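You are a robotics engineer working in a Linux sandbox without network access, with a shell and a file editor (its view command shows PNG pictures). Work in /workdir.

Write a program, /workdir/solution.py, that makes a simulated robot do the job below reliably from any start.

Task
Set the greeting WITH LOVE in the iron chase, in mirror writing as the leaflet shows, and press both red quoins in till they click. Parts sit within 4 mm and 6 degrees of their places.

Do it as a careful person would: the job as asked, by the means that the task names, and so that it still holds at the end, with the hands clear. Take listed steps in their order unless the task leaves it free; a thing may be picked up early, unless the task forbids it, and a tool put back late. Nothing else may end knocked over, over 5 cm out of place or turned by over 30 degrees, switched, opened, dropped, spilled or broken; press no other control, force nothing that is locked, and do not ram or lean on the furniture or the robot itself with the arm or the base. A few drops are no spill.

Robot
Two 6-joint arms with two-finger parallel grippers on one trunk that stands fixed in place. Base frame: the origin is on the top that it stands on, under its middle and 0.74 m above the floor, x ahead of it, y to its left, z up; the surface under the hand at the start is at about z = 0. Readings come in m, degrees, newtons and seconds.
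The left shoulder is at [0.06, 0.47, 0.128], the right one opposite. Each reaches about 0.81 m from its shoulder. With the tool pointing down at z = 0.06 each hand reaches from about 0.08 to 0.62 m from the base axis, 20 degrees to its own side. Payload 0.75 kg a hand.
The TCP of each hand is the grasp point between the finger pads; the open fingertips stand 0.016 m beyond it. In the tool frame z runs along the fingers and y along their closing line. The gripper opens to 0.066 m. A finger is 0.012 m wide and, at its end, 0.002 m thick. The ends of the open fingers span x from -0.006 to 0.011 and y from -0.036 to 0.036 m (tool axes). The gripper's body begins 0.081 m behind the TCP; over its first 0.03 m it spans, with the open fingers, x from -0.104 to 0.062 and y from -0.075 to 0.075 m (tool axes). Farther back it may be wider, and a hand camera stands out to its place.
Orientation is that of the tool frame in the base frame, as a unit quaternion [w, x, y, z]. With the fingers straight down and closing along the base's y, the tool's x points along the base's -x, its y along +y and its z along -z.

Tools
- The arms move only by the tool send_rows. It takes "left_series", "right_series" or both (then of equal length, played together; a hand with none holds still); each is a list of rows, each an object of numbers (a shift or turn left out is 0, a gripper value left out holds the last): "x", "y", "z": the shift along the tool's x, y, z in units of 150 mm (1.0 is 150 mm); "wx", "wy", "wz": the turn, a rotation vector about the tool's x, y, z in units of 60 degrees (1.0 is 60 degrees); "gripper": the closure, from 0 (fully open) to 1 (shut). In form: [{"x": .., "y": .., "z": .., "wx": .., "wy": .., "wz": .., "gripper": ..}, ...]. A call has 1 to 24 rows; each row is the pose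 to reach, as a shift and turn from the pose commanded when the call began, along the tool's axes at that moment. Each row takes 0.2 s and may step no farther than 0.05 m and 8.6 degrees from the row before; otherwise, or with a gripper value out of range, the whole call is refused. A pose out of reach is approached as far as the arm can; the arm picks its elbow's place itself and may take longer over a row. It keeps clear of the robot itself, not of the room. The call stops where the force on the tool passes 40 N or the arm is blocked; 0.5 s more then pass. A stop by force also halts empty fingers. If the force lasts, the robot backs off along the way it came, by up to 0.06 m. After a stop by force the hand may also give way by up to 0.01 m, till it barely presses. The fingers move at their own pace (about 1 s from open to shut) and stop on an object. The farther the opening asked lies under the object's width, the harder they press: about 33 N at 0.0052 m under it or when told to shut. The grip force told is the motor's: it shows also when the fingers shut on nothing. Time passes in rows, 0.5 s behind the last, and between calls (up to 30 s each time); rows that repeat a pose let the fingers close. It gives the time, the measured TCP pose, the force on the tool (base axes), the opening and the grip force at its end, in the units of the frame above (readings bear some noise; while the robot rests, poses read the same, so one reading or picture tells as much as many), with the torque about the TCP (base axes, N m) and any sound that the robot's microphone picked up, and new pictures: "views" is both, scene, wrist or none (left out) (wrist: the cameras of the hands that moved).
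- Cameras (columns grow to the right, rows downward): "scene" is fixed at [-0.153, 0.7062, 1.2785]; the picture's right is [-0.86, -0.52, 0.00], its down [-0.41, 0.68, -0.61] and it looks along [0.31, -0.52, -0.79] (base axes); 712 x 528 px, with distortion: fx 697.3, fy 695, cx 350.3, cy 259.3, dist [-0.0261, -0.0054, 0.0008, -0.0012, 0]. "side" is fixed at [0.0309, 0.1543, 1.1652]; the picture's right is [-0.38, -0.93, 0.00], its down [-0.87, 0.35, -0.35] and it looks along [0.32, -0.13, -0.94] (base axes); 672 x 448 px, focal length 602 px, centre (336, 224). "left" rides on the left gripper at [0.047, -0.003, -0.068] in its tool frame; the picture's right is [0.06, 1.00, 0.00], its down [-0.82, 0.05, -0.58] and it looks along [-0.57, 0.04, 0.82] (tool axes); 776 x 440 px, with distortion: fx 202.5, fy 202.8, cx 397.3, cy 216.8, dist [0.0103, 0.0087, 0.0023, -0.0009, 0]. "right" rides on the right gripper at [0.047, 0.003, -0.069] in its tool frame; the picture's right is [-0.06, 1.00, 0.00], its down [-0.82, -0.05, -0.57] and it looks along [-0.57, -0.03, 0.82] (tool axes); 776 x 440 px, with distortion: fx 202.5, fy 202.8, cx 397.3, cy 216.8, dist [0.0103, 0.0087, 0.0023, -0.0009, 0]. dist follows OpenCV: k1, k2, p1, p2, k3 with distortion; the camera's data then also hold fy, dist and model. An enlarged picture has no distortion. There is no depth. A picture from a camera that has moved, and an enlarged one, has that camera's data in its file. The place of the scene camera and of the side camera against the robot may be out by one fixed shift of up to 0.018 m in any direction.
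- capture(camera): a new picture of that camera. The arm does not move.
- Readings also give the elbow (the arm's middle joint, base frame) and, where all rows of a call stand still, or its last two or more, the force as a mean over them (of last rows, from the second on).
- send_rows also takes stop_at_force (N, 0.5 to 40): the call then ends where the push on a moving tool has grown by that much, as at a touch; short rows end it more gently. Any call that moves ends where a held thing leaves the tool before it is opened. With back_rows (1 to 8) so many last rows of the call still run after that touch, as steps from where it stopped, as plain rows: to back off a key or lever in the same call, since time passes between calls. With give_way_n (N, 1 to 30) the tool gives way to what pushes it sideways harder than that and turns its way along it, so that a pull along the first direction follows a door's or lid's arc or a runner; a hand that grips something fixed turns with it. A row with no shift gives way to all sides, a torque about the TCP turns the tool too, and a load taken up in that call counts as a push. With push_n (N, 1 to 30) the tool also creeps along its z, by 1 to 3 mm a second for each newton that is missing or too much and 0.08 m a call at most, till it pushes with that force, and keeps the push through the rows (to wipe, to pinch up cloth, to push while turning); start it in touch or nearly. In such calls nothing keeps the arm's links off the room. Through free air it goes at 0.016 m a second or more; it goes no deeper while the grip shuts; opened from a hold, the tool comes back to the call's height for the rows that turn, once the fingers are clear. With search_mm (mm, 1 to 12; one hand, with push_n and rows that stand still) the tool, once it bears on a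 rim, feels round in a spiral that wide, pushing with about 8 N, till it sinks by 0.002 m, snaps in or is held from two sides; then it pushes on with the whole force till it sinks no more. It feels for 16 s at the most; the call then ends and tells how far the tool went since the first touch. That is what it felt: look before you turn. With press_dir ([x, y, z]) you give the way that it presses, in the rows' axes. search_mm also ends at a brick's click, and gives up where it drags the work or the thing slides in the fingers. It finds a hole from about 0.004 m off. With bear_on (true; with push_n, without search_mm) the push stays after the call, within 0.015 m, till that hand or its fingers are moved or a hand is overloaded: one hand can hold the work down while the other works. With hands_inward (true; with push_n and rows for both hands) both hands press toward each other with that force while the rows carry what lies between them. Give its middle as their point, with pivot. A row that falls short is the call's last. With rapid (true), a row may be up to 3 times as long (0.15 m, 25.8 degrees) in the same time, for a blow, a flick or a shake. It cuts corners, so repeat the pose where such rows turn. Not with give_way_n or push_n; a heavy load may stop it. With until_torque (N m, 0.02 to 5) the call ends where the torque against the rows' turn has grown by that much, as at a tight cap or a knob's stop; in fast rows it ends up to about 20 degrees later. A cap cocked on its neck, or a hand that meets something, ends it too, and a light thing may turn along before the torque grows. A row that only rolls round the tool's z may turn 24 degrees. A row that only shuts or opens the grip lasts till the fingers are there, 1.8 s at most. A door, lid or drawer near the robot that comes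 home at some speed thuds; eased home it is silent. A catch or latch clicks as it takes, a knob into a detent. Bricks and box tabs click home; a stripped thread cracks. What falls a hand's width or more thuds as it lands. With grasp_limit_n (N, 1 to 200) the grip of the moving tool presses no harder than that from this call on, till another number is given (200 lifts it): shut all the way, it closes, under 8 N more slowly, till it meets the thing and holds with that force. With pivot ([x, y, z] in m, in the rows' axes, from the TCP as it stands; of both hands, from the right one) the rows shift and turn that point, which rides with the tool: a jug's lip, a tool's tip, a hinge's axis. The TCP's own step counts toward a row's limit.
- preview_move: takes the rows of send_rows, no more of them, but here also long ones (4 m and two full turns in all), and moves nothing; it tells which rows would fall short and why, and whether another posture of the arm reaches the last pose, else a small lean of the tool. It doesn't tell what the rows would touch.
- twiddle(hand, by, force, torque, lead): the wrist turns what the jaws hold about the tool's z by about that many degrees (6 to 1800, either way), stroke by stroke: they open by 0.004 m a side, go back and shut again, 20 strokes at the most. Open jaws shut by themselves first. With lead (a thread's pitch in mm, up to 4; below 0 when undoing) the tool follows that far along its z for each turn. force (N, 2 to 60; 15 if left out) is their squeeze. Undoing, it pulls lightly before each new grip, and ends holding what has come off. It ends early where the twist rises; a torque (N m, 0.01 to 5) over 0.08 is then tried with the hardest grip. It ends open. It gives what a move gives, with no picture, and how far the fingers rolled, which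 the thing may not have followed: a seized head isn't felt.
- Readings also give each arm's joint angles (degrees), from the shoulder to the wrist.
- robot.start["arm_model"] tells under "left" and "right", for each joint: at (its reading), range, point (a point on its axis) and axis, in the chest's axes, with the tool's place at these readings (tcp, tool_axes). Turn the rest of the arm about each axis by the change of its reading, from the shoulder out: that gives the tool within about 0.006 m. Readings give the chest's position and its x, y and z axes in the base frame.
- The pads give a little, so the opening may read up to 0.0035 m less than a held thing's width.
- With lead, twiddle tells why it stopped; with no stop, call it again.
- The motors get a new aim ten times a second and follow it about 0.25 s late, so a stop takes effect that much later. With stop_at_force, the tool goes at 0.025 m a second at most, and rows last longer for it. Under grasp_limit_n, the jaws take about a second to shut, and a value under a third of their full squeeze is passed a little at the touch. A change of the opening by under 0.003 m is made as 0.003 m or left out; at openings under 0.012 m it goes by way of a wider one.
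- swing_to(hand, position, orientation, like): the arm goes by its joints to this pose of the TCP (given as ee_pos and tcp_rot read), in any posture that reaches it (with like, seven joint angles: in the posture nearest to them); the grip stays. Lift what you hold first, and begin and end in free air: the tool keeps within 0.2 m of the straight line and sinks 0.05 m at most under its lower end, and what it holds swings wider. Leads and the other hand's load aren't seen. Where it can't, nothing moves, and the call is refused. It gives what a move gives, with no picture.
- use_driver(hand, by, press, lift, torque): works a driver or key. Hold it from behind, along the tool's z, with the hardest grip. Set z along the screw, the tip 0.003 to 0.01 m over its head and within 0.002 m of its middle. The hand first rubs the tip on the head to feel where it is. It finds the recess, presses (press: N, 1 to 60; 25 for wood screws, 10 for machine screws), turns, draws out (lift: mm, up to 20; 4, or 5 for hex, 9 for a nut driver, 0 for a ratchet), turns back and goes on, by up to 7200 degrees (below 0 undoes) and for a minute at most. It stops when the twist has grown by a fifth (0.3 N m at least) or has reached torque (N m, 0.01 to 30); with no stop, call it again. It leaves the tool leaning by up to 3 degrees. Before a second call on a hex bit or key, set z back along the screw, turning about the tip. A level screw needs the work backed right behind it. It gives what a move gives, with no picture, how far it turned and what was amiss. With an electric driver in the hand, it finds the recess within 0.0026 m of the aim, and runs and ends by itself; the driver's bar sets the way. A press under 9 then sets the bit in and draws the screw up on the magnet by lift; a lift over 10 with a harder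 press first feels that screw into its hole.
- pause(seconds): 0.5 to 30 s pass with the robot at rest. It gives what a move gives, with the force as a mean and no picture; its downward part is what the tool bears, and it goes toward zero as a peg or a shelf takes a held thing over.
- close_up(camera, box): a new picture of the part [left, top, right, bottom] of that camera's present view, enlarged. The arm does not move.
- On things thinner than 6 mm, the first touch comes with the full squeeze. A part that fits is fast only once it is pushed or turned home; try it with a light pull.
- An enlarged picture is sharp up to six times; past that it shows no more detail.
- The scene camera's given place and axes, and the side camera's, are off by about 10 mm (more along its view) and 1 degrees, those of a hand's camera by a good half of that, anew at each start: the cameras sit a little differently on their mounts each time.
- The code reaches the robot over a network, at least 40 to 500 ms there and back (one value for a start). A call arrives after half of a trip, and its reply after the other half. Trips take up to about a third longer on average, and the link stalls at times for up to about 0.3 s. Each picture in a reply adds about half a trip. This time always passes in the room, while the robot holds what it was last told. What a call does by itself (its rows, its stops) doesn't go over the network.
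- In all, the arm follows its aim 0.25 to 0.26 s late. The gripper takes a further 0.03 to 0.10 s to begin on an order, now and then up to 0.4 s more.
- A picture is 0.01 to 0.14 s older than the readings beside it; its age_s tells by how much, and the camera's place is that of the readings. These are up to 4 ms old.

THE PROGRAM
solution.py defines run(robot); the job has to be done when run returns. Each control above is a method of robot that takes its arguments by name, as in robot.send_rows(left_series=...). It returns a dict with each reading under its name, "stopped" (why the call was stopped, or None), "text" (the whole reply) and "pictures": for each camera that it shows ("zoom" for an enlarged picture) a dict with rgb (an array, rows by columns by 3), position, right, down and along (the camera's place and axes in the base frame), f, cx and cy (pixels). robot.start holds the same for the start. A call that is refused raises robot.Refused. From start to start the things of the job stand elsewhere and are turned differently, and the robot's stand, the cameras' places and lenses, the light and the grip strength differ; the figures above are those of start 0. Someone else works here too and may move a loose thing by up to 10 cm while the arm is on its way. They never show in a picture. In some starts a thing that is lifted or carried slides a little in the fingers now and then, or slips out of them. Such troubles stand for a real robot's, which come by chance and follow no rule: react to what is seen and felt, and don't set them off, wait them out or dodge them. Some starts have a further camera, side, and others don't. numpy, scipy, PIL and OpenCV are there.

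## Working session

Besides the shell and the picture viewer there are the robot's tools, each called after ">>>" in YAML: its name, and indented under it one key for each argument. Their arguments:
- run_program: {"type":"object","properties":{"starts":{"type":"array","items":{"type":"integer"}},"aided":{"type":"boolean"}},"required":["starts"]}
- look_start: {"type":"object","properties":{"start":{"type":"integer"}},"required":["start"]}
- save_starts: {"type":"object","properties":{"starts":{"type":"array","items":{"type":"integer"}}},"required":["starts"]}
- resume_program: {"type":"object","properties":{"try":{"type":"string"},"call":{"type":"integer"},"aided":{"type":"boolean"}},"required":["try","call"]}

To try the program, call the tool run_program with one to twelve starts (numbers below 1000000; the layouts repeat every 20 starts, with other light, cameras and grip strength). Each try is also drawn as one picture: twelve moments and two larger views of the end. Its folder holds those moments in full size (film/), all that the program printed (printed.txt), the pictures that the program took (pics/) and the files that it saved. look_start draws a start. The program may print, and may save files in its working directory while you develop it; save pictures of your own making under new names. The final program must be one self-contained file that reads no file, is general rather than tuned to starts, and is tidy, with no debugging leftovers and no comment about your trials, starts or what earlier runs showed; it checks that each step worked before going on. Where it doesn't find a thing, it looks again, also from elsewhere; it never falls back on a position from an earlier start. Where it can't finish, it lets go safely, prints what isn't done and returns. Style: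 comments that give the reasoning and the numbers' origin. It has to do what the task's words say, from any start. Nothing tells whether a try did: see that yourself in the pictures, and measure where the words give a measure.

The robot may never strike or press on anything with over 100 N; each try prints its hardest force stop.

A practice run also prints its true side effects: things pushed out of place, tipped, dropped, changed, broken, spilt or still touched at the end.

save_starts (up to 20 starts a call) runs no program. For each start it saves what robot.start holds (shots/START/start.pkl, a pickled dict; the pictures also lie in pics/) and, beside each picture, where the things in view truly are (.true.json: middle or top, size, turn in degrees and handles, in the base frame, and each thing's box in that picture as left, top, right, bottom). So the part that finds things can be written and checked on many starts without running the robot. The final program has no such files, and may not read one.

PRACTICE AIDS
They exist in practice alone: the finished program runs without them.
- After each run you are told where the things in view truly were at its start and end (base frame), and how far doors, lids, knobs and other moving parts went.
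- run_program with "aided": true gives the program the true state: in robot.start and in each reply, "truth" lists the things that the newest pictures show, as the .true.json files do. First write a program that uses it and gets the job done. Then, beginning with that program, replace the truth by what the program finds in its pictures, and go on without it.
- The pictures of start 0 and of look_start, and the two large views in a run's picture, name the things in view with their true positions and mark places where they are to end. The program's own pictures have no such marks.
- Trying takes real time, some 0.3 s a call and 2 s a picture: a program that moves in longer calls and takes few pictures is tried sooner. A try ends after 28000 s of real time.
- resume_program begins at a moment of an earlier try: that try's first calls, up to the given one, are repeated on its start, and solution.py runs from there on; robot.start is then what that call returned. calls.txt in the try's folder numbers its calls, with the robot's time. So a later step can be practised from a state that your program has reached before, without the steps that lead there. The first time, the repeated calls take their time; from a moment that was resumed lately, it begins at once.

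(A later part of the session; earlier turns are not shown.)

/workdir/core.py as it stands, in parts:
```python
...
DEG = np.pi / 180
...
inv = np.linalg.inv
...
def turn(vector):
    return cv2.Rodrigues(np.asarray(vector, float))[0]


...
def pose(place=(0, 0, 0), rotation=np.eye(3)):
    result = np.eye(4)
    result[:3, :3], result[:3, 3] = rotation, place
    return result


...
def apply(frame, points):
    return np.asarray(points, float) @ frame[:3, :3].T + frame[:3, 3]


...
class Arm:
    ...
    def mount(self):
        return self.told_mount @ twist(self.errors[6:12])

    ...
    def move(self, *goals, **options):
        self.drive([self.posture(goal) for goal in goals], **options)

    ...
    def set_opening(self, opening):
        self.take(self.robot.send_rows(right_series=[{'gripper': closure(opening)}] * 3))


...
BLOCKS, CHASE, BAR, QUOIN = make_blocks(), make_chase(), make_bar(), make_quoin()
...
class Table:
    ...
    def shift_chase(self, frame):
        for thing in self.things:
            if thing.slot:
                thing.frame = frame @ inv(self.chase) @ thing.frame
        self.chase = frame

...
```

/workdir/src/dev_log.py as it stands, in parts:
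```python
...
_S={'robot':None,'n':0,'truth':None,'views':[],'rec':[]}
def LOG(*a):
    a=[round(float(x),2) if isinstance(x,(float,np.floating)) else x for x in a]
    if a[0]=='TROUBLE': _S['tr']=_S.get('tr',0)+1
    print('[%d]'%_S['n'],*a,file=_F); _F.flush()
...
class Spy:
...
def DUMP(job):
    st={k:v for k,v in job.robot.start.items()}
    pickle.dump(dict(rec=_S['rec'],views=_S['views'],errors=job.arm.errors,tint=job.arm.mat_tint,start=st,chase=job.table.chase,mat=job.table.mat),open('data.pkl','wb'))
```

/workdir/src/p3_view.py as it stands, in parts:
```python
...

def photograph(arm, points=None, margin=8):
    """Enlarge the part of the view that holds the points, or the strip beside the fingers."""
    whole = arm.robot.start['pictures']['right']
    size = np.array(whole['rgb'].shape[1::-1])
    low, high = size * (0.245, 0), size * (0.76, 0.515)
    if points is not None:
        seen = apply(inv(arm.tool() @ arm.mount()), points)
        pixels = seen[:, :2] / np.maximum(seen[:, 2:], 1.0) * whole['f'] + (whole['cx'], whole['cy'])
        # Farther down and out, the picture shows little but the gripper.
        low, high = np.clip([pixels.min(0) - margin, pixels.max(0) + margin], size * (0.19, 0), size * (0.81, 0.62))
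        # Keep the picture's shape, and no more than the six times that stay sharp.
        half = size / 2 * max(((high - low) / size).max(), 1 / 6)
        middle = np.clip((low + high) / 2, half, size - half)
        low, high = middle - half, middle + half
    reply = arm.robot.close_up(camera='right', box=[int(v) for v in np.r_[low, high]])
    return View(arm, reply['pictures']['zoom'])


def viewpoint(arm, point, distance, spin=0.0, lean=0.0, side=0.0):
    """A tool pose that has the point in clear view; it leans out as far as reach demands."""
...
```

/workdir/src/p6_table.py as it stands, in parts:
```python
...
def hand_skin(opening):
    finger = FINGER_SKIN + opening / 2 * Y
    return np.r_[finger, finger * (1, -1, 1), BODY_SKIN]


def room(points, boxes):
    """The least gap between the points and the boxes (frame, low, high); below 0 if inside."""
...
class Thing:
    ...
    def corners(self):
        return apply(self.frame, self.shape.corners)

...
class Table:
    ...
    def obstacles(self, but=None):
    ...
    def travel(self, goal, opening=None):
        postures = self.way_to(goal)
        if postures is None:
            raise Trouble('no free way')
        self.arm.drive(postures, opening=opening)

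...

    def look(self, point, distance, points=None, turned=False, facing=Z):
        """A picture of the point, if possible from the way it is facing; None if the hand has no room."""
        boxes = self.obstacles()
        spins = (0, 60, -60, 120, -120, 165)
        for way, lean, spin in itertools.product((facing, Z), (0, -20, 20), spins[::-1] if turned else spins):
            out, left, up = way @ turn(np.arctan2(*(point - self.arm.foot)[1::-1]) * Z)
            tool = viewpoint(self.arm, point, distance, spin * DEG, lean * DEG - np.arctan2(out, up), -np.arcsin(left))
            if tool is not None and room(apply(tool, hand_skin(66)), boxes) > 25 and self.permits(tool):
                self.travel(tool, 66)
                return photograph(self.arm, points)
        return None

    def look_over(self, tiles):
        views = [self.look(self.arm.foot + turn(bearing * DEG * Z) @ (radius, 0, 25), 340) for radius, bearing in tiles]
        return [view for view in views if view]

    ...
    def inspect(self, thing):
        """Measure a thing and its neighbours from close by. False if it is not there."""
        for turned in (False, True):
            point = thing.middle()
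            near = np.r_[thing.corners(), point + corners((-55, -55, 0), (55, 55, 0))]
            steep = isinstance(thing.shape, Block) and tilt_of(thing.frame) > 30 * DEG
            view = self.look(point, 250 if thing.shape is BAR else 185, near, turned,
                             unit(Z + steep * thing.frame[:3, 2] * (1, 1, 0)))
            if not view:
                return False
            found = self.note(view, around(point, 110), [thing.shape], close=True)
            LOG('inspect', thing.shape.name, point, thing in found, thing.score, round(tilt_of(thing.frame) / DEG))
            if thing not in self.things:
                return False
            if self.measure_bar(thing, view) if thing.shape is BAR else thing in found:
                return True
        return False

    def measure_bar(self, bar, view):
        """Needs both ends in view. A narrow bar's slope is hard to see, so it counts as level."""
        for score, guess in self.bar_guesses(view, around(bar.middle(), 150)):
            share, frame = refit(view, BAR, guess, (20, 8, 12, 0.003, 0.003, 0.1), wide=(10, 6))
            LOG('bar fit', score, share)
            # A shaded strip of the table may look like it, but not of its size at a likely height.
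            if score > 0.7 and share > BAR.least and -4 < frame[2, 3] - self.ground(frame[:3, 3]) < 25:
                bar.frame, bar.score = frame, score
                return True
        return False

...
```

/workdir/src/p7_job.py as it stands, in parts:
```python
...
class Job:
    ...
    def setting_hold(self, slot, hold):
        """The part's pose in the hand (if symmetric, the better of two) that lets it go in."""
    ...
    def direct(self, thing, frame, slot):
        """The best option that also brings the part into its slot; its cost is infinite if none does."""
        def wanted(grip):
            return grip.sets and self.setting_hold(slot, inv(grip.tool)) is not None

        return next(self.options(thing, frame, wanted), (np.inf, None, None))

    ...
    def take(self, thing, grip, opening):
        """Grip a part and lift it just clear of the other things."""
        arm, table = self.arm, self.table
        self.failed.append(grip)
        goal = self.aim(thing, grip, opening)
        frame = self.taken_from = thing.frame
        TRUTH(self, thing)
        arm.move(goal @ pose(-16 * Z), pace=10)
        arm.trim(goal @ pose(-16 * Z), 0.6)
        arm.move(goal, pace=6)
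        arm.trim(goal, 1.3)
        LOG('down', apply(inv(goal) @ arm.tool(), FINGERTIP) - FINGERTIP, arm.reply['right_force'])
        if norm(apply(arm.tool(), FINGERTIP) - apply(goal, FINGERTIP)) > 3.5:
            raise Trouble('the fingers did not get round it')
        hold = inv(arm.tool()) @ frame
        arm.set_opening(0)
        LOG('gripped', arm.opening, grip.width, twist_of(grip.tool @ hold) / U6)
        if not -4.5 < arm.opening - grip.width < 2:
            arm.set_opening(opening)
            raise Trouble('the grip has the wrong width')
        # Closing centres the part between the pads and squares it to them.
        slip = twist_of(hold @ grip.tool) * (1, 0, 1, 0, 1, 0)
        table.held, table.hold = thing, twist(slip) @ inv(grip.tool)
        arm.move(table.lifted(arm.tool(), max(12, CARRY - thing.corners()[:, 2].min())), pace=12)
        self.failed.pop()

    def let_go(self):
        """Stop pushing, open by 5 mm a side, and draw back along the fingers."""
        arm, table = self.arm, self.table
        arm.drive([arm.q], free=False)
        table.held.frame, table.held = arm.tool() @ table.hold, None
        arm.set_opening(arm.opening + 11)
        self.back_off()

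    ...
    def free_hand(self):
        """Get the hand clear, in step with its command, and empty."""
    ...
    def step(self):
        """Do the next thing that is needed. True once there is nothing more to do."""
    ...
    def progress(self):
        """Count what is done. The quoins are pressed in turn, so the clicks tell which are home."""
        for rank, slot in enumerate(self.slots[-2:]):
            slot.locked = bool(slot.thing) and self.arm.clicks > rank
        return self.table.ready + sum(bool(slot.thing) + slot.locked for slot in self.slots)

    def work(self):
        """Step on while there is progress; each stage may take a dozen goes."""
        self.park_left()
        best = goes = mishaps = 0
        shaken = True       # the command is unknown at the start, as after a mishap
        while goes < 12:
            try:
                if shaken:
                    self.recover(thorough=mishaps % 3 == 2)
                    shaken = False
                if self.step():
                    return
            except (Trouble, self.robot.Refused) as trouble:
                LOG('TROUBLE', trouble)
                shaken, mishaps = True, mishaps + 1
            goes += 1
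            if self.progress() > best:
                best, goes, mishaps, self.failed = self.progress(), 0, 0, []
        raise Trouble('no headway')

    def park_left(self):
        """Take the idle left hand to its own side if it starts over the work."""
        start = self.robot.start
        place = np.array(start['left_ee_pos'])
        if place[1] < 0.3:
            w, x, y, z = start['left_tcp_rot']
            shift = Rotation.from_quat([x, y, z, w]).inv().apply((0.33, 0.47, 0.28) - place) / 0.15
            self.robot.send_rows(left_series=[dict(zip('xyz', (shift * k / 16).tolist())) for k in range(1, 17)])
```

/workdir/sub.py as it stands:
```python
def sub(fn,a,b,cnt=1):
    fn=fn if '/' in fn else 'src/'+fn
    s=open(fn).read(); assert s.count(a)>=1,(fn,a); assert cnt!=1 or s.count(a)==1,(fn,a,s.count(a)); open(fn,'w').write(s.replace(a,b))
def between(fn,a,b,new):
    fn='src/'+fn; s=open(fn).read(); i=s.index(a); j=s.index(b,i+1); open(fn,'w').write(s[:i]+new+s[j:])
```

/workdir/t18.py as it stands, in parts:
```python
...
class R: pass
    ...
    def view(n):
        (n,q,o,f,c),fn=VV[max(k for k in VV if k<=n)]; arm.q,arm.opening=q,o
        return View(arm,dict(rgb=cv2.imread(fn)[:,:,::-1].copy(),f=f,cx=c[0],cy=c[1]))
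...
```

View /workdir/tmp/a.png

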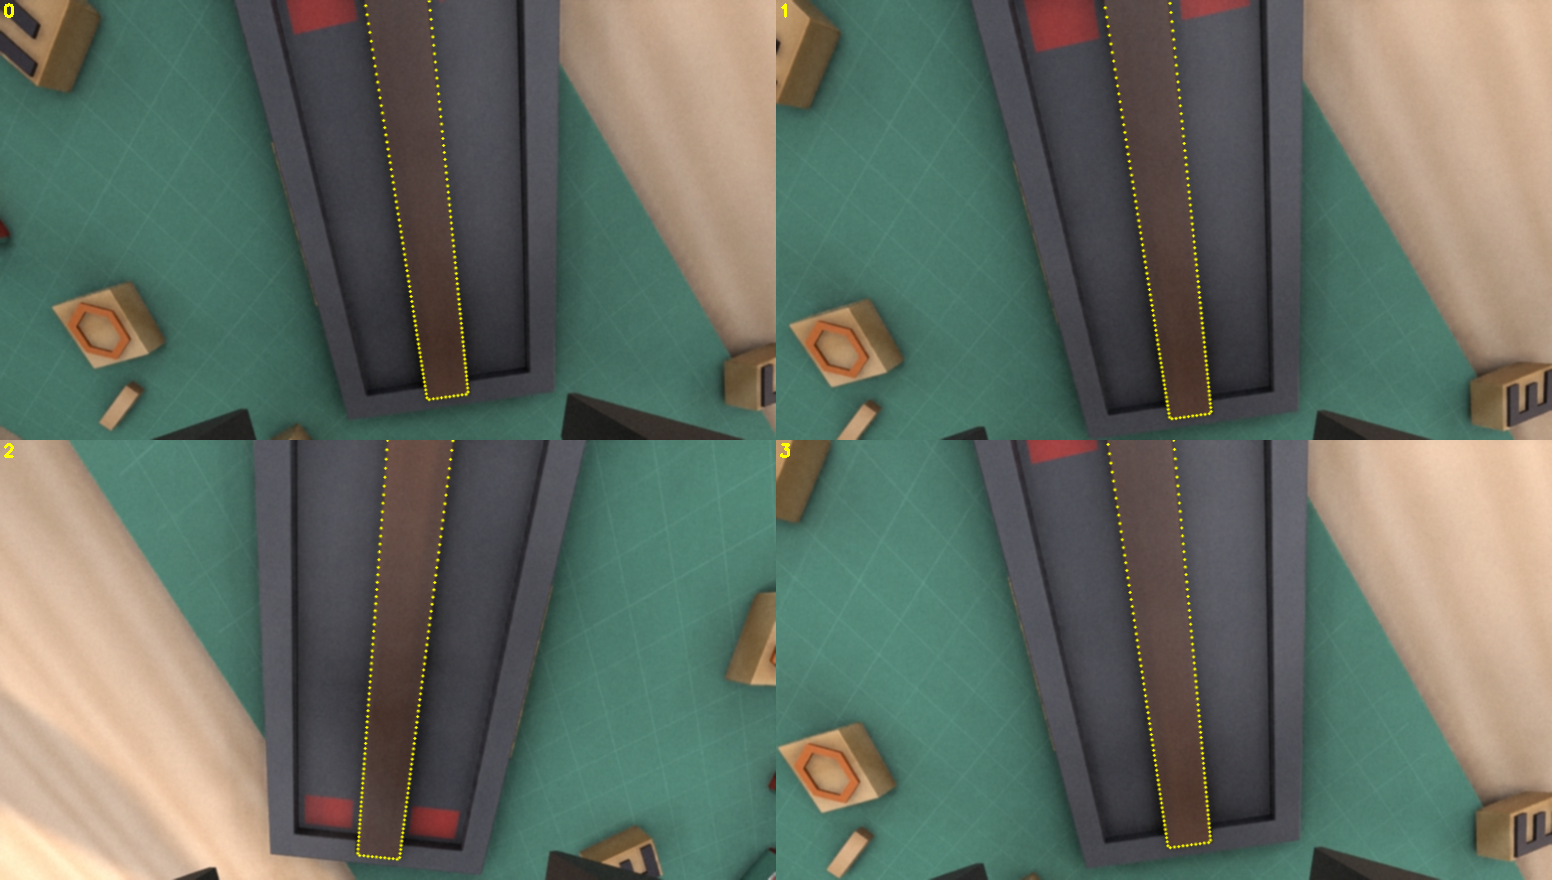

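```bash
cd /workdir; awk -F'[][]' '$2>=87 && $2<=400' runs/030_start13/log.txt | cut -c1-200 | head -90
```

```text
[87] gripped 22.7 24.0 [-0.54  0.5   0.29  0.13 -0.03 -0.  ]
[93] DROP bar [-1.01  2.13 46.26]
[93] TROUBLE dropped
[102] inspect bar [ 325.06 -210.93   14.34] False 0.93 14
[102] bar fit 0.9 0.9
[107] take bar [-0. -1.  0.] 0 [0.  0.  4.5] 38.0 0.92 [-0.08 -0.42 -5.71 -0.    0.01 -0.03]
[111] take bar [-0. -1.  0.] 0 [0.  0.  4.5] 38.0 0.94 [-0.14  0.21 -0.31 -0.01  0.02 -0.04]
[112]    truth in chase [ 0.03  1.   17.  ] yaw 0.0 tilt 24 mine [-3.49  1.   23.45] 180 0 chase [0.324, -0.208, 0.017] -88.0
[115] down [-0.6  -0.75  0.41] [0.1, 0.7, -1.1]
[116] gripped 0.0 24.0 [ 0.61 -0.75  0.41 -0.07 -0.01  0.08]
[117] TROUBLE the grip has the wrong width
[156] inspect bar [ 323.  -212.    20.5] False 0.96 0
[156] bar fit 0.93 0.9
[160] take bar [0. 1. 0.] 15 [0.   0.   5.54] 38.0 0.9 [ 0.24 -0.78 -5.06  0.05 -0.02  0.  ]
[164] take bar [0. 1. 0.] 15 [0.   0.   5.54] 38.0 0.95 [ 0.    0.02 -1.22  0.   -0.01 -0.  ]
[165]    truth in chase [ 0.03  1.   17.  ] yaw 0.0 tilt 24 mine [-3.89  0.88 22.87] 180 0 chase [0.324, -0.208, 0.017] -88.0
[169] down [0.11 0.34 0.25] [-1.3, -2.2, -1.8]
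[170] gripped 0.0 24.0 [ 0.17 -0.35  0.21 -0.09  0.02  0.08]
[171] TROUBLE the grip has the wrong width
[181] inspect bar [ 324.33 -208.32   31.68] False 0.93 0
[181] bar fit 0.91 0.89
[186] take bar [-0. -1.  0.] 15 [0.   0.   5.54] 38.0 0.91 [ 0.   -1.06 -7.01 -0.07  0.    0.01]
[190] take bar [-0. -1.  0.] 15 [0.   0.   5.54] 38.0 0.91 [-0.02 -0.01 -1.07 -0.07  0.   -0.12]
[191]    truth in chase [ 0.07  2.   17.  ] yaw 0.0 tilt 26 mine [-2.21  2.55 22.15] 180 0 chase [0.324, -0.208, 0.017] -88.0
[196] down [0.14 0.41 0.23] [2.3, 1.9, 0.1]
[197] gripped 0.0 24.0 [-0.08  0.42  0.26  0.1   0.04  0.02]
[198] TROUBLE the grip has the wrong width
[209] inspect bar [ 325.66 -209.97   31.04] False 0.91 0
[209] bar fit 0.93 0.88
[213] take bar [0. 1. 0.] 15 [0.   0.   5.54] 38.0 0.83 [ 0.18 -0.83 -6.73  0.09 -0.02 -0.01]
[217] take bar [0. 1. 0.] 15 [0.   0.   5.54] 38.0 0.86 [ 0.13 -0.12 -1.25 -0.02 -0.01 -0.01]
[218]    truth in chase [ 0.07  2.   17.  ] yaw 0.0 tilt 25 mine [-4.04  1.98 22.57] 180 0 chase [0.324, -0.208, 0.017] -88.0
[222] down [0.56 0.32 0.18] [1.8, 1.3, -0.3]
[223] gripped 0.0 24.0 [ 0.5  -0.32  0.32  0.02 -0.13 -0.08]
[224] TROUBLE the grip has the wrong width
[262] inspect bar [ 323.  -212.    20.5] False 0.97 0
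[262] bar fit 0.93 0.92
[267] take bar [-0. -1.  0.] 15 [0.   0.   5.54] 38.0 0.96 [-0.1  -0.78 -5.03  0.04  0.01 -0.07]
[271] take bar [-0. -1.  0.] 15 [0.   0.   5.54] 38.0 0.99 [-0.   -0.2  -0.71 -0.    0.01 -0.07]
[272]    truth in chase [ 0.03  1.   17.  ] yaw 0.0 tilt 24 mine [-2.59  0.74 23.46] 180 0 chase [0.324, -0.208, 0.017] -88.0
[279] down [-0.19  0.28  0.71] [1.2, 1.3, -0.1]
[280] gripped 0.0 24.0 [-0.03  0.27  0.74 -0.13  0.26  0.51]
[281] TROUBLE the grip has the wrong width
[292] inspect bar [ 324.07 -209.81   32.02] False 0.93 0
[292] bar fit 0.94 0.93
[296] take bar [0. 1. 0.] 30 [0.  0.  6.5] 38.0 0.97 [-0.   -0.85 -5.01  0.04 -0.    0.07]
[300] take bar [0. 1. 0.] 30 [0.  0.  6.5] 38.0 0.97 [ 0.   -0.19 -0.77  0.01  0.   -0.  ]
[301]    truth in chase [ 0.1  3.  17. ] yaw 0.0 tilt 27 mine [-1.48  2.84 22.81] 180 0 chase [0.324, -0.208, 0.017] -88.0
[308] down [-0.85 -0.26  0.34] [2.5, 2.9, -1.3]
[309] gripped 0.0 24.0 [-0.6   0.27  0.72  0.09  0.3  -0.21]
[310] TROUBLE the grip has the wrong width
[320] inspect bar [ 326.17 -210.51   31.6 ] False 0.94 0
[320] bar fit 0.92 0.97
[325] take bar [-0. -1.  0.] 30 [0.  0.  6.5] 38.0 0.87 [ 0.02 -0.58 -8.95  0.05 -0.   -0.03]
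[329] take bar [-0. -1.  0.] 30 [0.  0.  6.5] 38.0 0.87 [ 0.03 -0.11 -0.88  0.07 -0.01  0.05]
[330]    truth in chase [ 0.03  1.   17.  ] yaw 0.0 tilt 24 mine [ 1.93  0.94 20.24] 180 0 chase [0.324, -0.208, 0.017] -88.0
[334] down [-0.29 -0.01 -0.67] [-0.9, -1.1, -0.1]
[335] gripped 0.0 24.0 [-0.14  0.01 -0.72  0.16  0.52 -0.02]
[336] TROUBLE the grip has the wrong width
[375] inspect bar [ 335.  -212.    20.5] False 0.95 0
[375] bar fit 0.94 0.92
[379] take bar [0. 1. 0.] 30 [0.  0.  6.5] 38.0 0.9 [-0.06  0.05 -0.56  0.04  0.02  0.17]
[380]    truth in chase [ 0.38 10.99 22.  ] yaw 3.0 tilt 0 mine [ 0.43 10.94 21.87] 183 0 chase [0.324, -0.208, 0.017] -88.0
[384] down [-0.17  0.66  0.42] [2.3, 1.4, -1.1]
[385] gripped 22.7 24.0 [-0.36 -0.69  0.29 -0.23  0.04  0.04]
[390] chase [-0.06 -0.26  0.69  0.27 -0.08 -0.03]
[391] held 0.95 [ 0.04 -0.05 -0.04  0.18  0.18 -0.09]
[391]    truth in chase [-2.96  1.1  48.  ] yaw 0.0 tilt 15 mine [-2.56  2.23 48.22] 0 14 chase [0.324, -0.208, 0.017] -88.0
[398] in [ 0.96  0.24 -0.    0.11 -0.12  0.03] [3.6, 2.6, -1.8]
```

```bash
cd /workdir; awk -F'[][]' '$2>=87' runs/030_start40/log.txt | grep -v preview | cut -c1-190 | head -150; cat src/dev_d.py
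```

```text
[87] gripped 22.9 24.0 [-0.29 -0.26  0.17 -0.1   0.04 -0.04]
[96] DROP bar [-2.79 -0.44 47.02]
[96] TROUBLE dropped
[105] inspect bar [ 324.09 -265.26   14.34] False 0.94 14
[105] bar fit 0.82 0.81
[109] take bar [-0. -1.  0.] 0 [0.  0.  4.5] 38.0 0.93 [-0.03 -0.01 -0.21  0.02  0.   -0.06]
[110]    truth in chase [-3.27  3.78 22.  ] yaw 179.0 tilt 0 mine [-2.99  3.71 22.57] 179 0 chase [0.326, -0.251, 0.017] -4.0
[118] down [ 0.59 -0.54  0.83] [1.1, 1.2, -1.8]
[119] gripped 22.9 24.0 [-0.6  -0.56  0.84 -0.15  0.18  0.2 ]
[124] chase [ 1.3   0.45  0.71 -0.01 -0.08 -0.17]
[125] held 0.96 [-0.    0.16 -1.51 -0.14  0.2   0.2 ]
[125]    truth in chase [-3.06  0.79 48.  ] yaw 180.0 tilt 14 mine [-3.05  0.94 48.84] 0 14 chase [0.326, -0.251, 0.017] -4.0
[130] in [-1.02 -0.55 -0.67 -0.14  0.52  0.17] [1.3, 2.5, 0.7]
[138] bar fit 0.78 0.67
[138] bar [-0.25  0.21  2.06  0.03  0.18 -0.03]
[138]    truth in chase [ 1.    0.07 13.  ] yaw 180.0 tilt 0 mine [-0.27  0.21 14.56] 180 0 chase [0.326, -0.251, 0.017] -4.0
[142] inspect W [ 363.1  -163.9    20.58] True 0.98 2
[147] take W [0. 1. 0.] 0 [ 0.  0. 14.] 48.0 0.96 [-0.48 -1.11 -0.24 -1.83 -0.06 -0.14]
[148]    truth in chase [ 23.74 104.91  12.  ] yaw -163.0 tilt 0 mine [ 24.03 105.82  12.56] -163 0 chase [0.326, -0.251, 0.017] -4.0
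[154] down [ 0.32 -0.23 -0.46] [-1.0, -1.4, -1.5]
[155] gripped 32.9 34.0 [ 0.34  0.24 -0.45  0.03 -0.06  0.16]
[162] chase [-1.07 -0.21  0.97  0.04  0.03  0.18]
[163] held 0.9 [ 0.77  0.19  0.22 -0.08 -0.41 -0.2 ]
[163]    truth in chase [61.96 31.4  56.  ] yaw 0.0 tilt 10 mine [61.91 31.03 55.95] 0 10 chase [0.326, -0.251, 0.017] -4.0
[167] in [-3.25 -0.67  0.14 -0.08 -0.04 -0.17] [1.9, 2.2, 3.5]
[168] slid [ 0.17 -0.08  0.56  0.09  0.18  0.11] [-4.8, 0.7, 1.4]
[173] seated W 0.96 [-0.33 -0.23  0.84 -0.76 -0.28  0.1 ]
[173]    truth in chase [67.09 29.75 19.  ] yaw 0.0 tilt 0 mine [67.22 29.18 19.34] 0 1 chase [0.326, -0.251, 0.017] -4.0
[177] inspect I [ 415.72 -176.77   21.53] True 0.98 1
[182] take I [0. 1. 0.] 0 [ 0.  0. 14.] 48.0 0.96 [ 0.2  -0.64 -0.27 -1.31 -1.22 -0.05]
[183]    truth in chase [78.38 97.71 12.  ] yaw 100.0 tilt 0 mine [78.98 97.92 11.98] -80 0 chase [0.326, -0.251, 0.017] -4.0
[190] down [-0.28 -0.61  0.15] [-1.3, -1.9, -1.8]
[191] gripped 32.9 34.0 [-0.3   0.62  0.15  0.03  0.08 -0.11]
[197] DROP I [55.97 61.74 60.59]
[197] TROUBLE dropped
[206] inspect I [ 388.24 -210.02   20.45] False 0.98 5
[211] inspect I [ 388.24 -210.02   20.45] False 0.98 5
[224] inspect I [ 397.56 -125.52   15.88] True 0.5 89
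[248] take I [0. 1. 0.] 60 [ 0.  0. 16.] 48.0 0.85 [ 2.6   0.14  0.45 -0.09  1.63  2.05]
[249]    truth in chase [ 53.08 144.05   8.  ] yaw -155.0 tilt 90 mine [ 52.33 143.68   7.85] 110 91 chase [0.326, -0.251, 0.017] -4.0
[257] down [-1.21 -0.29  0.07] [-2.3, -0.5, 0.3]
[258] gripped 32.9 34.0 [-0.72  0.34 -1.01  0.15  0.2  -0.05]
[269] DROP I [-14.9  113.25  89.18]
[269] TROUBLE dropped
[307] seated W 0.97 [-0.89 -0.28  1.3  -0.48 -0.7   0.53]
[311] inspect I [ 324.92 -148.89   19.85] True 0.98 3
[316] take I [-0. -1.  0.] 0 [ 0.  0. 14.] 48.0 0.96 [-1.05  0.46 -0.11  1.12  2.77 -0.16]
[317]    truth in chase [-15.07 115.23  12.  ] yaw 116.0 tilt 0 mine [-16.26 114.98  12.69] 116 0 chase [0.326, -0.251, 0.017] -4.0
[322] down [0.11 0.04 0.92] [1.4, 2.4, -1.2]
[323] gripped 32.9 34.0 [-0.13  0.11  0.92  0.34  0.08 -0.05]
[329] DROP I [ 3.75 83.26 61.12]
[329] TROUBLE dropped
[338] inspect I [ 340.29 -183.07   20.48] False 0.98 3
[342] inspect I [ 280.34 -138.33   16.7 ] True 0.47 93
[376] take I [-0. -1.  0.] 45 [-1.   0.  11.5] 48.0 0.75 [-0.36 -0.99 -1.09  0.66 -2.87 -0.26]
[377]    truth in chase [-57.53 120.28   8.  ] yaw -154.0 tilt 90 mine [-59.8  118.99   8.31] 142 90 chase [0.326, -0.251, 0.017] -4.0
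[383] down [-0.04  0.6   0.07] [-0.9, -1.0, -0.7]
[384] gripped 32.9 34.0 [-0.05  0.59  0.07 -0.04  0.12  0.09]
[402] inspect I [ 408.86 -391.5    21.19] True 0.98 3
[406] take I [0. 1. 0.] 0 [ 1.  0. 14.] 48.0 0.95 [ 0.41 -1.97 -0.15 -3.11 -0.24  0.03]
[407]    truth in chase [  96.3  -115.56   12.  ] yaw -84.0 tilt 0 mine [  94.07 -117.13   12.69] -84 1 chase [0.326, -0.251, 0.017] -4.0
[409] down [-0.38 -0.9   0.56] [0.5, -1.3, -1.0]
[410] gripped 32.9 34.0 [-0.4   0.95  0.56  0.22  0.1  -0.1 ]
[416] DROP I [ 67.23 -53.65  62.21]
[416] TROUBLE dropped
[425] inspect I [ 389.88 -325.25   20.47] True 0.47 90
[459] take I [-0. -1.  0.] 45 [0. 0. 7.] 48.0 0.46 [ 0.48 -0.93 -1.17  0.02 -5.31  0.91]
[459] TROUBLE it is no longer as it was seen
[496] seated W 0.97 [-0.88 -0.28  1.33 -0.61 -0.66  0.44]
[504] inspect I [ 374.41 -303.58   23.13] True 0.45 160
[537] take I [-0. -1.  0.] 135 [ 0.   0.  11.5] 48.0 0.79 [-3.09 -0.74  0.12 -5.67 14.11 -5.87]
[541] take I [-0. -1.  0.] 135 [ 0.   0.  11.5] 48.0 0.81 [-3.01 -0.18 -2.5   5.   27.05  6.66]
[541] TROUBLE it is no longer as it was seen
[549] inspect I [ 374.04 -304.06   27.13] True 0.46 96
[603] take I [0. 1. 0.] 90 [ 0.   0.  11.5] 48.0 0.88 [ 0.34 -0.89 -0.65  0.27 -1.38  0.18]
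[604]    truth in chase [ 51.18 -29.5   15.  ] yaw -160.0 tilt 90 mine [ 48.53 -33.22  15.96] 80 95 chase [0.326, -0.251, 0.017] -4.0
[609] down [-0.48 -0.13  0.35] [-1.7, -1.0, -1.8]
[610] gripped 32.9 34.0 [-0.36  0.11 -0.48 -0.08  0.06  0.07]
[625] inspect I [ 407.24 -388.1    18.58] True 0.47 95
[658] take I [0. 1. 0.] 60 [ 0.  0. 16.] 48.0 0.96 [ 1.71 -0.07 -1.09 -0.58 -3.7   0.16]
[659]    truth in chase [  95.02 -111.64    8.  ] yaw -159.0 tilt 90 mine [  92.84 -113.58    8.44] -75 91 chase [0.326, -0.251, 0.017] -4.0
[663] down [ 0.08 -0.31 -0.95] [-1.2, -0.6, 0.3]
[664] gripped 32.9 34.0 [ 0.79  0.3  -0.41 -0.05  0.25  0.05]
[671] DROP I [  94.36 -113.17   85.24]
[671] TROUBLE dropped
[680] inspect I [ 410.16 -387.38    8.82] False 0.47 91
[688] inspect I [ 387.98 -350.66   17.85] True 0.49 92
[723] take I [0. 0. 1.] 90 [ 0.   0.  11.5] 37.0 0.93 [-0.48 -0.2   0.53  0.02 -0.68  0.19]
[724]    truth in chase [ 72.63 -78.12   8.  ] yaw 182.0 tilt 90 mine [ 69.62 -79.67   8.9 ] 172 92 chase [0.326, -0.251, 0.017] -4.0
[729] down [-0.73 -0.34  0.33] [-1.6, -0.3, -2.8]
[730] gripped 22.4 23.0 [-0.29  0.72  0.34 -0.07 -0.16  0.  ]
[744] inspect I [ 407.27 -419.73   18.45] True 0.49 90
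[776] take I [0. 1. 0.] 60 [ 0.   0.  11.5] 48.0 0.59 [-0.94  0.08  0.35  1.51 -1.34  1.57]
[776] TROUBLE it is no longer as it was seen
[813] seated W 0.97 [-0.86 -0.28  1.39 -0.97 -0.67  0.33]
[822] inspect I [ 463.12 -393.15   17.83] False 0.5 89
[826] inspect I [ 463.12 -393.15   17.83] True 0.49 90
[858] take I [0. 1. 0.] 60 [ 1.   0.  11.5] 48.0 1.0 [ 0.5   2.22  0.01 -0.09 -0.25  0.38]
[859]    truth in chase [ 150.16 -111.8     8.  ] yaw 26.0 tilt 90 mine [ 146.39 -112.5     7.74] -97 90 chase [0.326, -0.251, 0.017] -4.0
[864] down [ 0.07  0.43 -0.23] [-0.1, -1.0, -1.4]
[865] gripped 32.9 34.0 [ 0.23 -0.46 -0.05 -0.13  0.03  0.2 ]
[874] DROP I [ 123.62 -147.62   81.95]
[874] TROUBLE dropped
[874] Traceback (most recent call last):
def run(robot):
    job=Job(Spy(robot)); T=job.table; arm=job.arm
    rng=np.random.default_rng(int(robot.start['pictures']['right']['rgb'].astype(int).sum())%100000); left=[7]; travel=T.travel
    def dropping(goal,opening=None):
        if T.held and left[0] and rng.random()<0.42:
            P=T.way_to(goal)
            if P:
                path=arm.path(P); k=int(min(1,rng.random()*1.25)*(len(path)-1)); left[0]-=1
                if k: arm.drive(path[1:k+1])
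                arm.set_opening(arm.opening+10); LOG('DROP',T.held.shape.name,apply(inv(T.chase)@arm.tool()@T.hold,T.held.shape.middle))
                raise Trouble('dropped')
        travel(goal,opening)
    T.travel=dropping
    try:
        job.work(); print('DONE', _S['n'], 'troubles', _S.get('tr',0), [s.shape.name for s in job.amiss])
    except Exception: LOG(traceback.format_exc()); print(traceback.format_exc()[-100:])
    DUMP(job)
```

```bash
cd /workdir; cp -r src tmp/src_030; cat > e31.py <<'E'
from sub import *
between('p6_table.py','    def look(self, point','    def look_over','''    def look(self, point, distance, whole=None, turned=False, facing=Z):
        """A picture of the point, and of all of a whole round it; None if the hand has no room.

        If it can be, it is taken from the way the point is facing.
        """
        arm, boxes, tools = self.arm, self.obstacles(), []
        spins = (0, 60, -60, 120, -120, 165)
        for way, lean, spin in itertools.product((facing, Z), (0, -20, 20), spins[::-1] if turned else spins):
            out, left, up = way @ turn(np.arctan2(*(point - arm.foot)[1::-1]) * Z)
            tool = viewpoint(arm, point, distance, spin * DEG, lean * DEG - np.arctan2(out, up), -np.arcsin(left))
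            if tool is not None and room(apply(tool, hand_skin(66)), boxes) > 25:
                tools.append(tool)
        if whole is not None:
            # The picture's top edge is near, so a long thing has to lie across the view.
            tools.sort(key=lambda tool: in_picture(arm, tool, whole)[:, 1].min() < 3)
            whole = np.r_[whole, point + corners((-55, -55, 0), (55, 55, 0))]       # and its neighbours
        for tool in filter(self.permits, tools):
            self.travel(tool, 66)
            return photograph(arm, whole)
        return None

''')
sub('p6_table.py','''            near = np.r_[thing.corners(), point + corners((-55, -55, 0), (55, 55, 0))]
''','')
sub('p6_table.py','else 185, near, turned,','else 185, thing.corners(), turned,')
sub('p6_table.py','-4 < frame[2, 3] - self.ground','-7 < frame[2, 3] - self.ground')
between('p3_view.py','def photograph(','        # Farther down','''def in_picture(arm, tool, points):
    """The pixels of points in the hand camera's plain picture, with the tool in this pose."""
    plain, seen = arm.robot.start['pictures']['right'], apply(inv(tool @ arm.mount()), points)
    return seen[:, :2] / np.maximum(seen[:, 2:], 1.0) * plain['f'] + (plain['cx'], plain['cy'])


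def photograph(arm, points=None, margin=8):
    """Enlarge the part of the view that holds the points, or the strip beside the fingers."""
    size = np.array(arm.robot.start['pictures']['right']['rgb'].shape[1::-1])
    low, high = size * (0.245, 0), size * (0.76, 0.515)
    if points is not None:
        pixels = in_picture(arm, arm.tool(), points)
''')
sub('p7_job.py','''        hold = inv(arm.tool()) @ frame
        arm.set_opening(0)
''','''        arm.set_opening(0)
        if arm.opening < 5 and thing.shape is BAR:
            # Rolled over in a notch, it looks higher than it is, and the tips slide over it.
            arm.set_opening(opening)
            arm.move(goal @ pose(7 * Z), pace=4, free=False)
            arm.set_opening(0)
        hold = inv(arm.tool()) @ frame
''')
sub('p7_job.py','each stage may take a dozen goes','each stage may take twenty goes')
sub('p7_job.py','while goes < 12','while goes < 20')
E
cat sub.py; python3 e31.py; sed -n 62,82p src/p3_view.py; cat src/dev_a.py src/dev_c.py
```

```text
def sub(fn,a,b,cnt=1):
    fn=fn if '/' in fn else 'src/'+fn
    s=open(fn).read(); assert s.count(a)>=1,(fn,a); assert cnt!=1 or s.count(a)==1,(fn,a,s.count(a)); open(fn,'w').write(s.replace(a,b))
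def between(fn,a,b,new):
    fn='src/'+fn; s=open(fn).read(); i=s.index(a); j=s.index(b,i+1); open(fn,'w').write(s[:i]+new+s[j:])
    return seen[:, :2] / np.maximum(seen[:, 2:], 1.0) * plain['f'] + (plain['cx'], plain['cy'])


def photograph(arm, points=None, margin=8):
    """Enlarge the part of the view that holds the points, or the strip beside the fingers."""
    size = np.array(arm.robot.start['pictures']['right']['rgb'].shape[1::-1])
    low, high = size * (0.245, 0), size * (0.76, 0.515)
    if points is not None:
        pixels = in_picture(arm, arm.tool(), points)
        # Farther down and out, the picture shows little but the gripper.
        low, high = np.clip([pixels.min(0) - margin, pixels.max(0) + margin], size * (0.19, 0), size * (0.81, 0.62))
        # Keep the picture's shape, and no more than the six times that stay sharp.
        half = size / 2 * max(((high - low) / size).max(), 1 / 6)
        middle = np.clip((low + high) / 2, half, size - half)
        low, high = middle - half, middle + half
    reply = arm.robot.close_up(camera='right', box=[int(v) for v in np.r_[low, high]])
    return View(arm, reply['pictures']['zoom'])


def viewpoint(arm, point, distance, spin=0.0, lean=0.0, side=0.0):
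    """A tool pose that has the point in clear view; it leans out as far as reach demands."""
def run(robot):
    job=Job(Spy(robot))
    try:
        job.work(); print('DONE', _S['n'], 'troubles', _S.get('tr',0), [s.shape.name for s in job.amiss])
    except Exception: LOG(traceback.format_exc()); print(traceback.format_exc()[-300:])
    DUMP(job)
def topple(job,thing,axis,quarters):
    """make the job believe it lies turned, so that righting it turns it over"""
    slot=next(s for s in job.slots if s.shape is thing.shape)
    job.table.inspect(thing)
    m=pose(thing.shape.middle); thing.frame=thing.frame@m@pose(rotation=turn(axis*np.pi))@inv(m)
    def aim(thing,grip,opening):
        job.table.travel(thing.frame@grip.tool@pose(-BACK*Z),opening); return thing.frame@grip.tool
    job.aim=aim
    goal=2-quarters
    for k in range(4):
        if face_down(thing.frame)<=goal: break
        job.stage(thing,slot); LOG('toppled',thing.shape.name,face_down(thing.frame)); TRUTH(job,thing)
    photograph(job.arm,thing.corners(),14); LOG('photo')
    del job.aim
def run(robot):
    robot=Spy(robot); job=Job(robot); job.park_left(); job.arm.keep_in_step(); job.table.explore()
    T=job.table
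    for thing,axis,q in ((T.loose(QUOIN),Y,2),(T.loose(BLOCKS['T']),Y,2),(T.loose(BLOCKS['V']),Y,1)):
        try: topple(job,thing,axis,q)
        except Exception: LOG('TOPPLE FAILED',traceback.format_exc()); job.free_hand()
    LOG('=========== fresh job')
    arm=job.arm; job=Job(robot); job.arm.take(arm.reply); job.arm.command=arm.command; job.park_left=lambda:0
    try:
        job.work(); print('DONE', _S['n'], 'troubles', _S.get('tr',0), [s.shape.name for s in job.amiss])
    except Exception: LOG(traceback.format_exc()); print(traceback.format_exc()[-300:])
    DUMP(job)
```

```bash
cd /workdir; cat > e32.py <<'E'
from sub import *
sub('p7_job.py','''    def park_left(self):''','''    def withdraw(self):
        """Leave off with an empty hand that touches nothing; this too may take a few goes."""
        for _ in range(3):
            try:
                return self.free_hand()
            except (Trouble, self.robot.Refused) as trouble:
                print('While letting go:', trouble)

    def undone(self):
        """What is left to do, in words."""
        self.progress()
        left = []
        for slot in self.slots:
            name = slot.shape.name + {1: ' of the upper row', -1: ' of the lower row'}[slot.side] * (slot.shape is not BAR)
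            if not slot.thing:
                left.append(f'the {name} is not set')
            elif slot.shape is QUOIN and not slot.locked:
                left.append(f'the {name} has not clicked')
            elif slot in self.amiss:
                left.append(f'the {name} is not seen in its place')
        return left

    def park_left(self):''')
sub('p7_job.py','''            except (Trouble, self.robot.Refused) as trouble:
                LOG('TROUBLE', trouble)
''','''            except (Trouble, self.robot.Refused, ValueError, cv2.error) as trouble:     # also a useless picture
                LOG('TROUBLE', repr(trouble))
                print('Trying again:', trouble)
''')
s=open('src/p7_job.py').read().rstrip('\n')
s+='''


def run(robot):
    job = Job(robot)
    try:
        job.work()
    except (Trouble, robot.Refused) as trouble:
        print('Giving up:', trouble)
        job.withdraw()
    undone = job.undone()
    print('Not done: ' + '; '.join(undone) if undone else 'Done: the greeting is set and both quoins have clicked.')
'''
open('src/p7_job.py','w').write(s)
E
python3 e32.py; cat > src/dev_e.py <<'E'
def run(robot):
    job=Job(Spy(robot)); T=job.table; arm=job.arm; step=job.step; todo=['chase','block']
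    rng=np.random.default_rng(int(robot.start['pictures']['right']['rgb'].astype(int).sum())%100000)
    when=rng.integers(1,10); victim=job.slots[rng.choice([1,2,3,4,6,7,8,9])]
    def nasty():
        n=sum(bool(s.thing) for s in job.slots)
        if 'chase' in todo and n>=when:
            todo.remove('chase'); a=rng.random()*6.28
            T.shift_chase(pose(60*np.array([np.cos(a),np.sin(a),0]))@T.chase@pose(rotation=turn(15*DEG*Z))); LOG('DROP chase belief shifted',n)
        if 'block' in todo and n==11:
            todo.remove('block'); th=victim.thing; LOG('DROP displacing',th.shape.name)
            c,g,o=job.direct(th,th.frame,victim); job.take(th,g,o)
            goal=T.chase@pose((rng.choice([-5,5]),0,24))@victim.place; h=job.setting_hold(victim,T.hold)
            arm.move(goal@inv(h),pace=8); job.let_go(); th.frame=T.chase@victim.place
        return step()
    job.step=nasty
    try:
        job.work(); print('DONE', _S['n'], 'troubles', _S.get('tr',0), job.undone())
    except Exception: LOG(traceback.format_exc()); print(traceback.format_exc()[-100:])
    DUMP(job)
E
cat build.sh; ./build.sh dev_e; python3 -c "import solution"
```

```text
#!/bin/bash
cd /workdir; cat src/p?_*.py > core.py; if [ -n "$1" ]; then cat core.py src/dev_log.py src/$1.py > solution.py; else cp core.py solution.py; fi; python -m py_compile solution.py
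```

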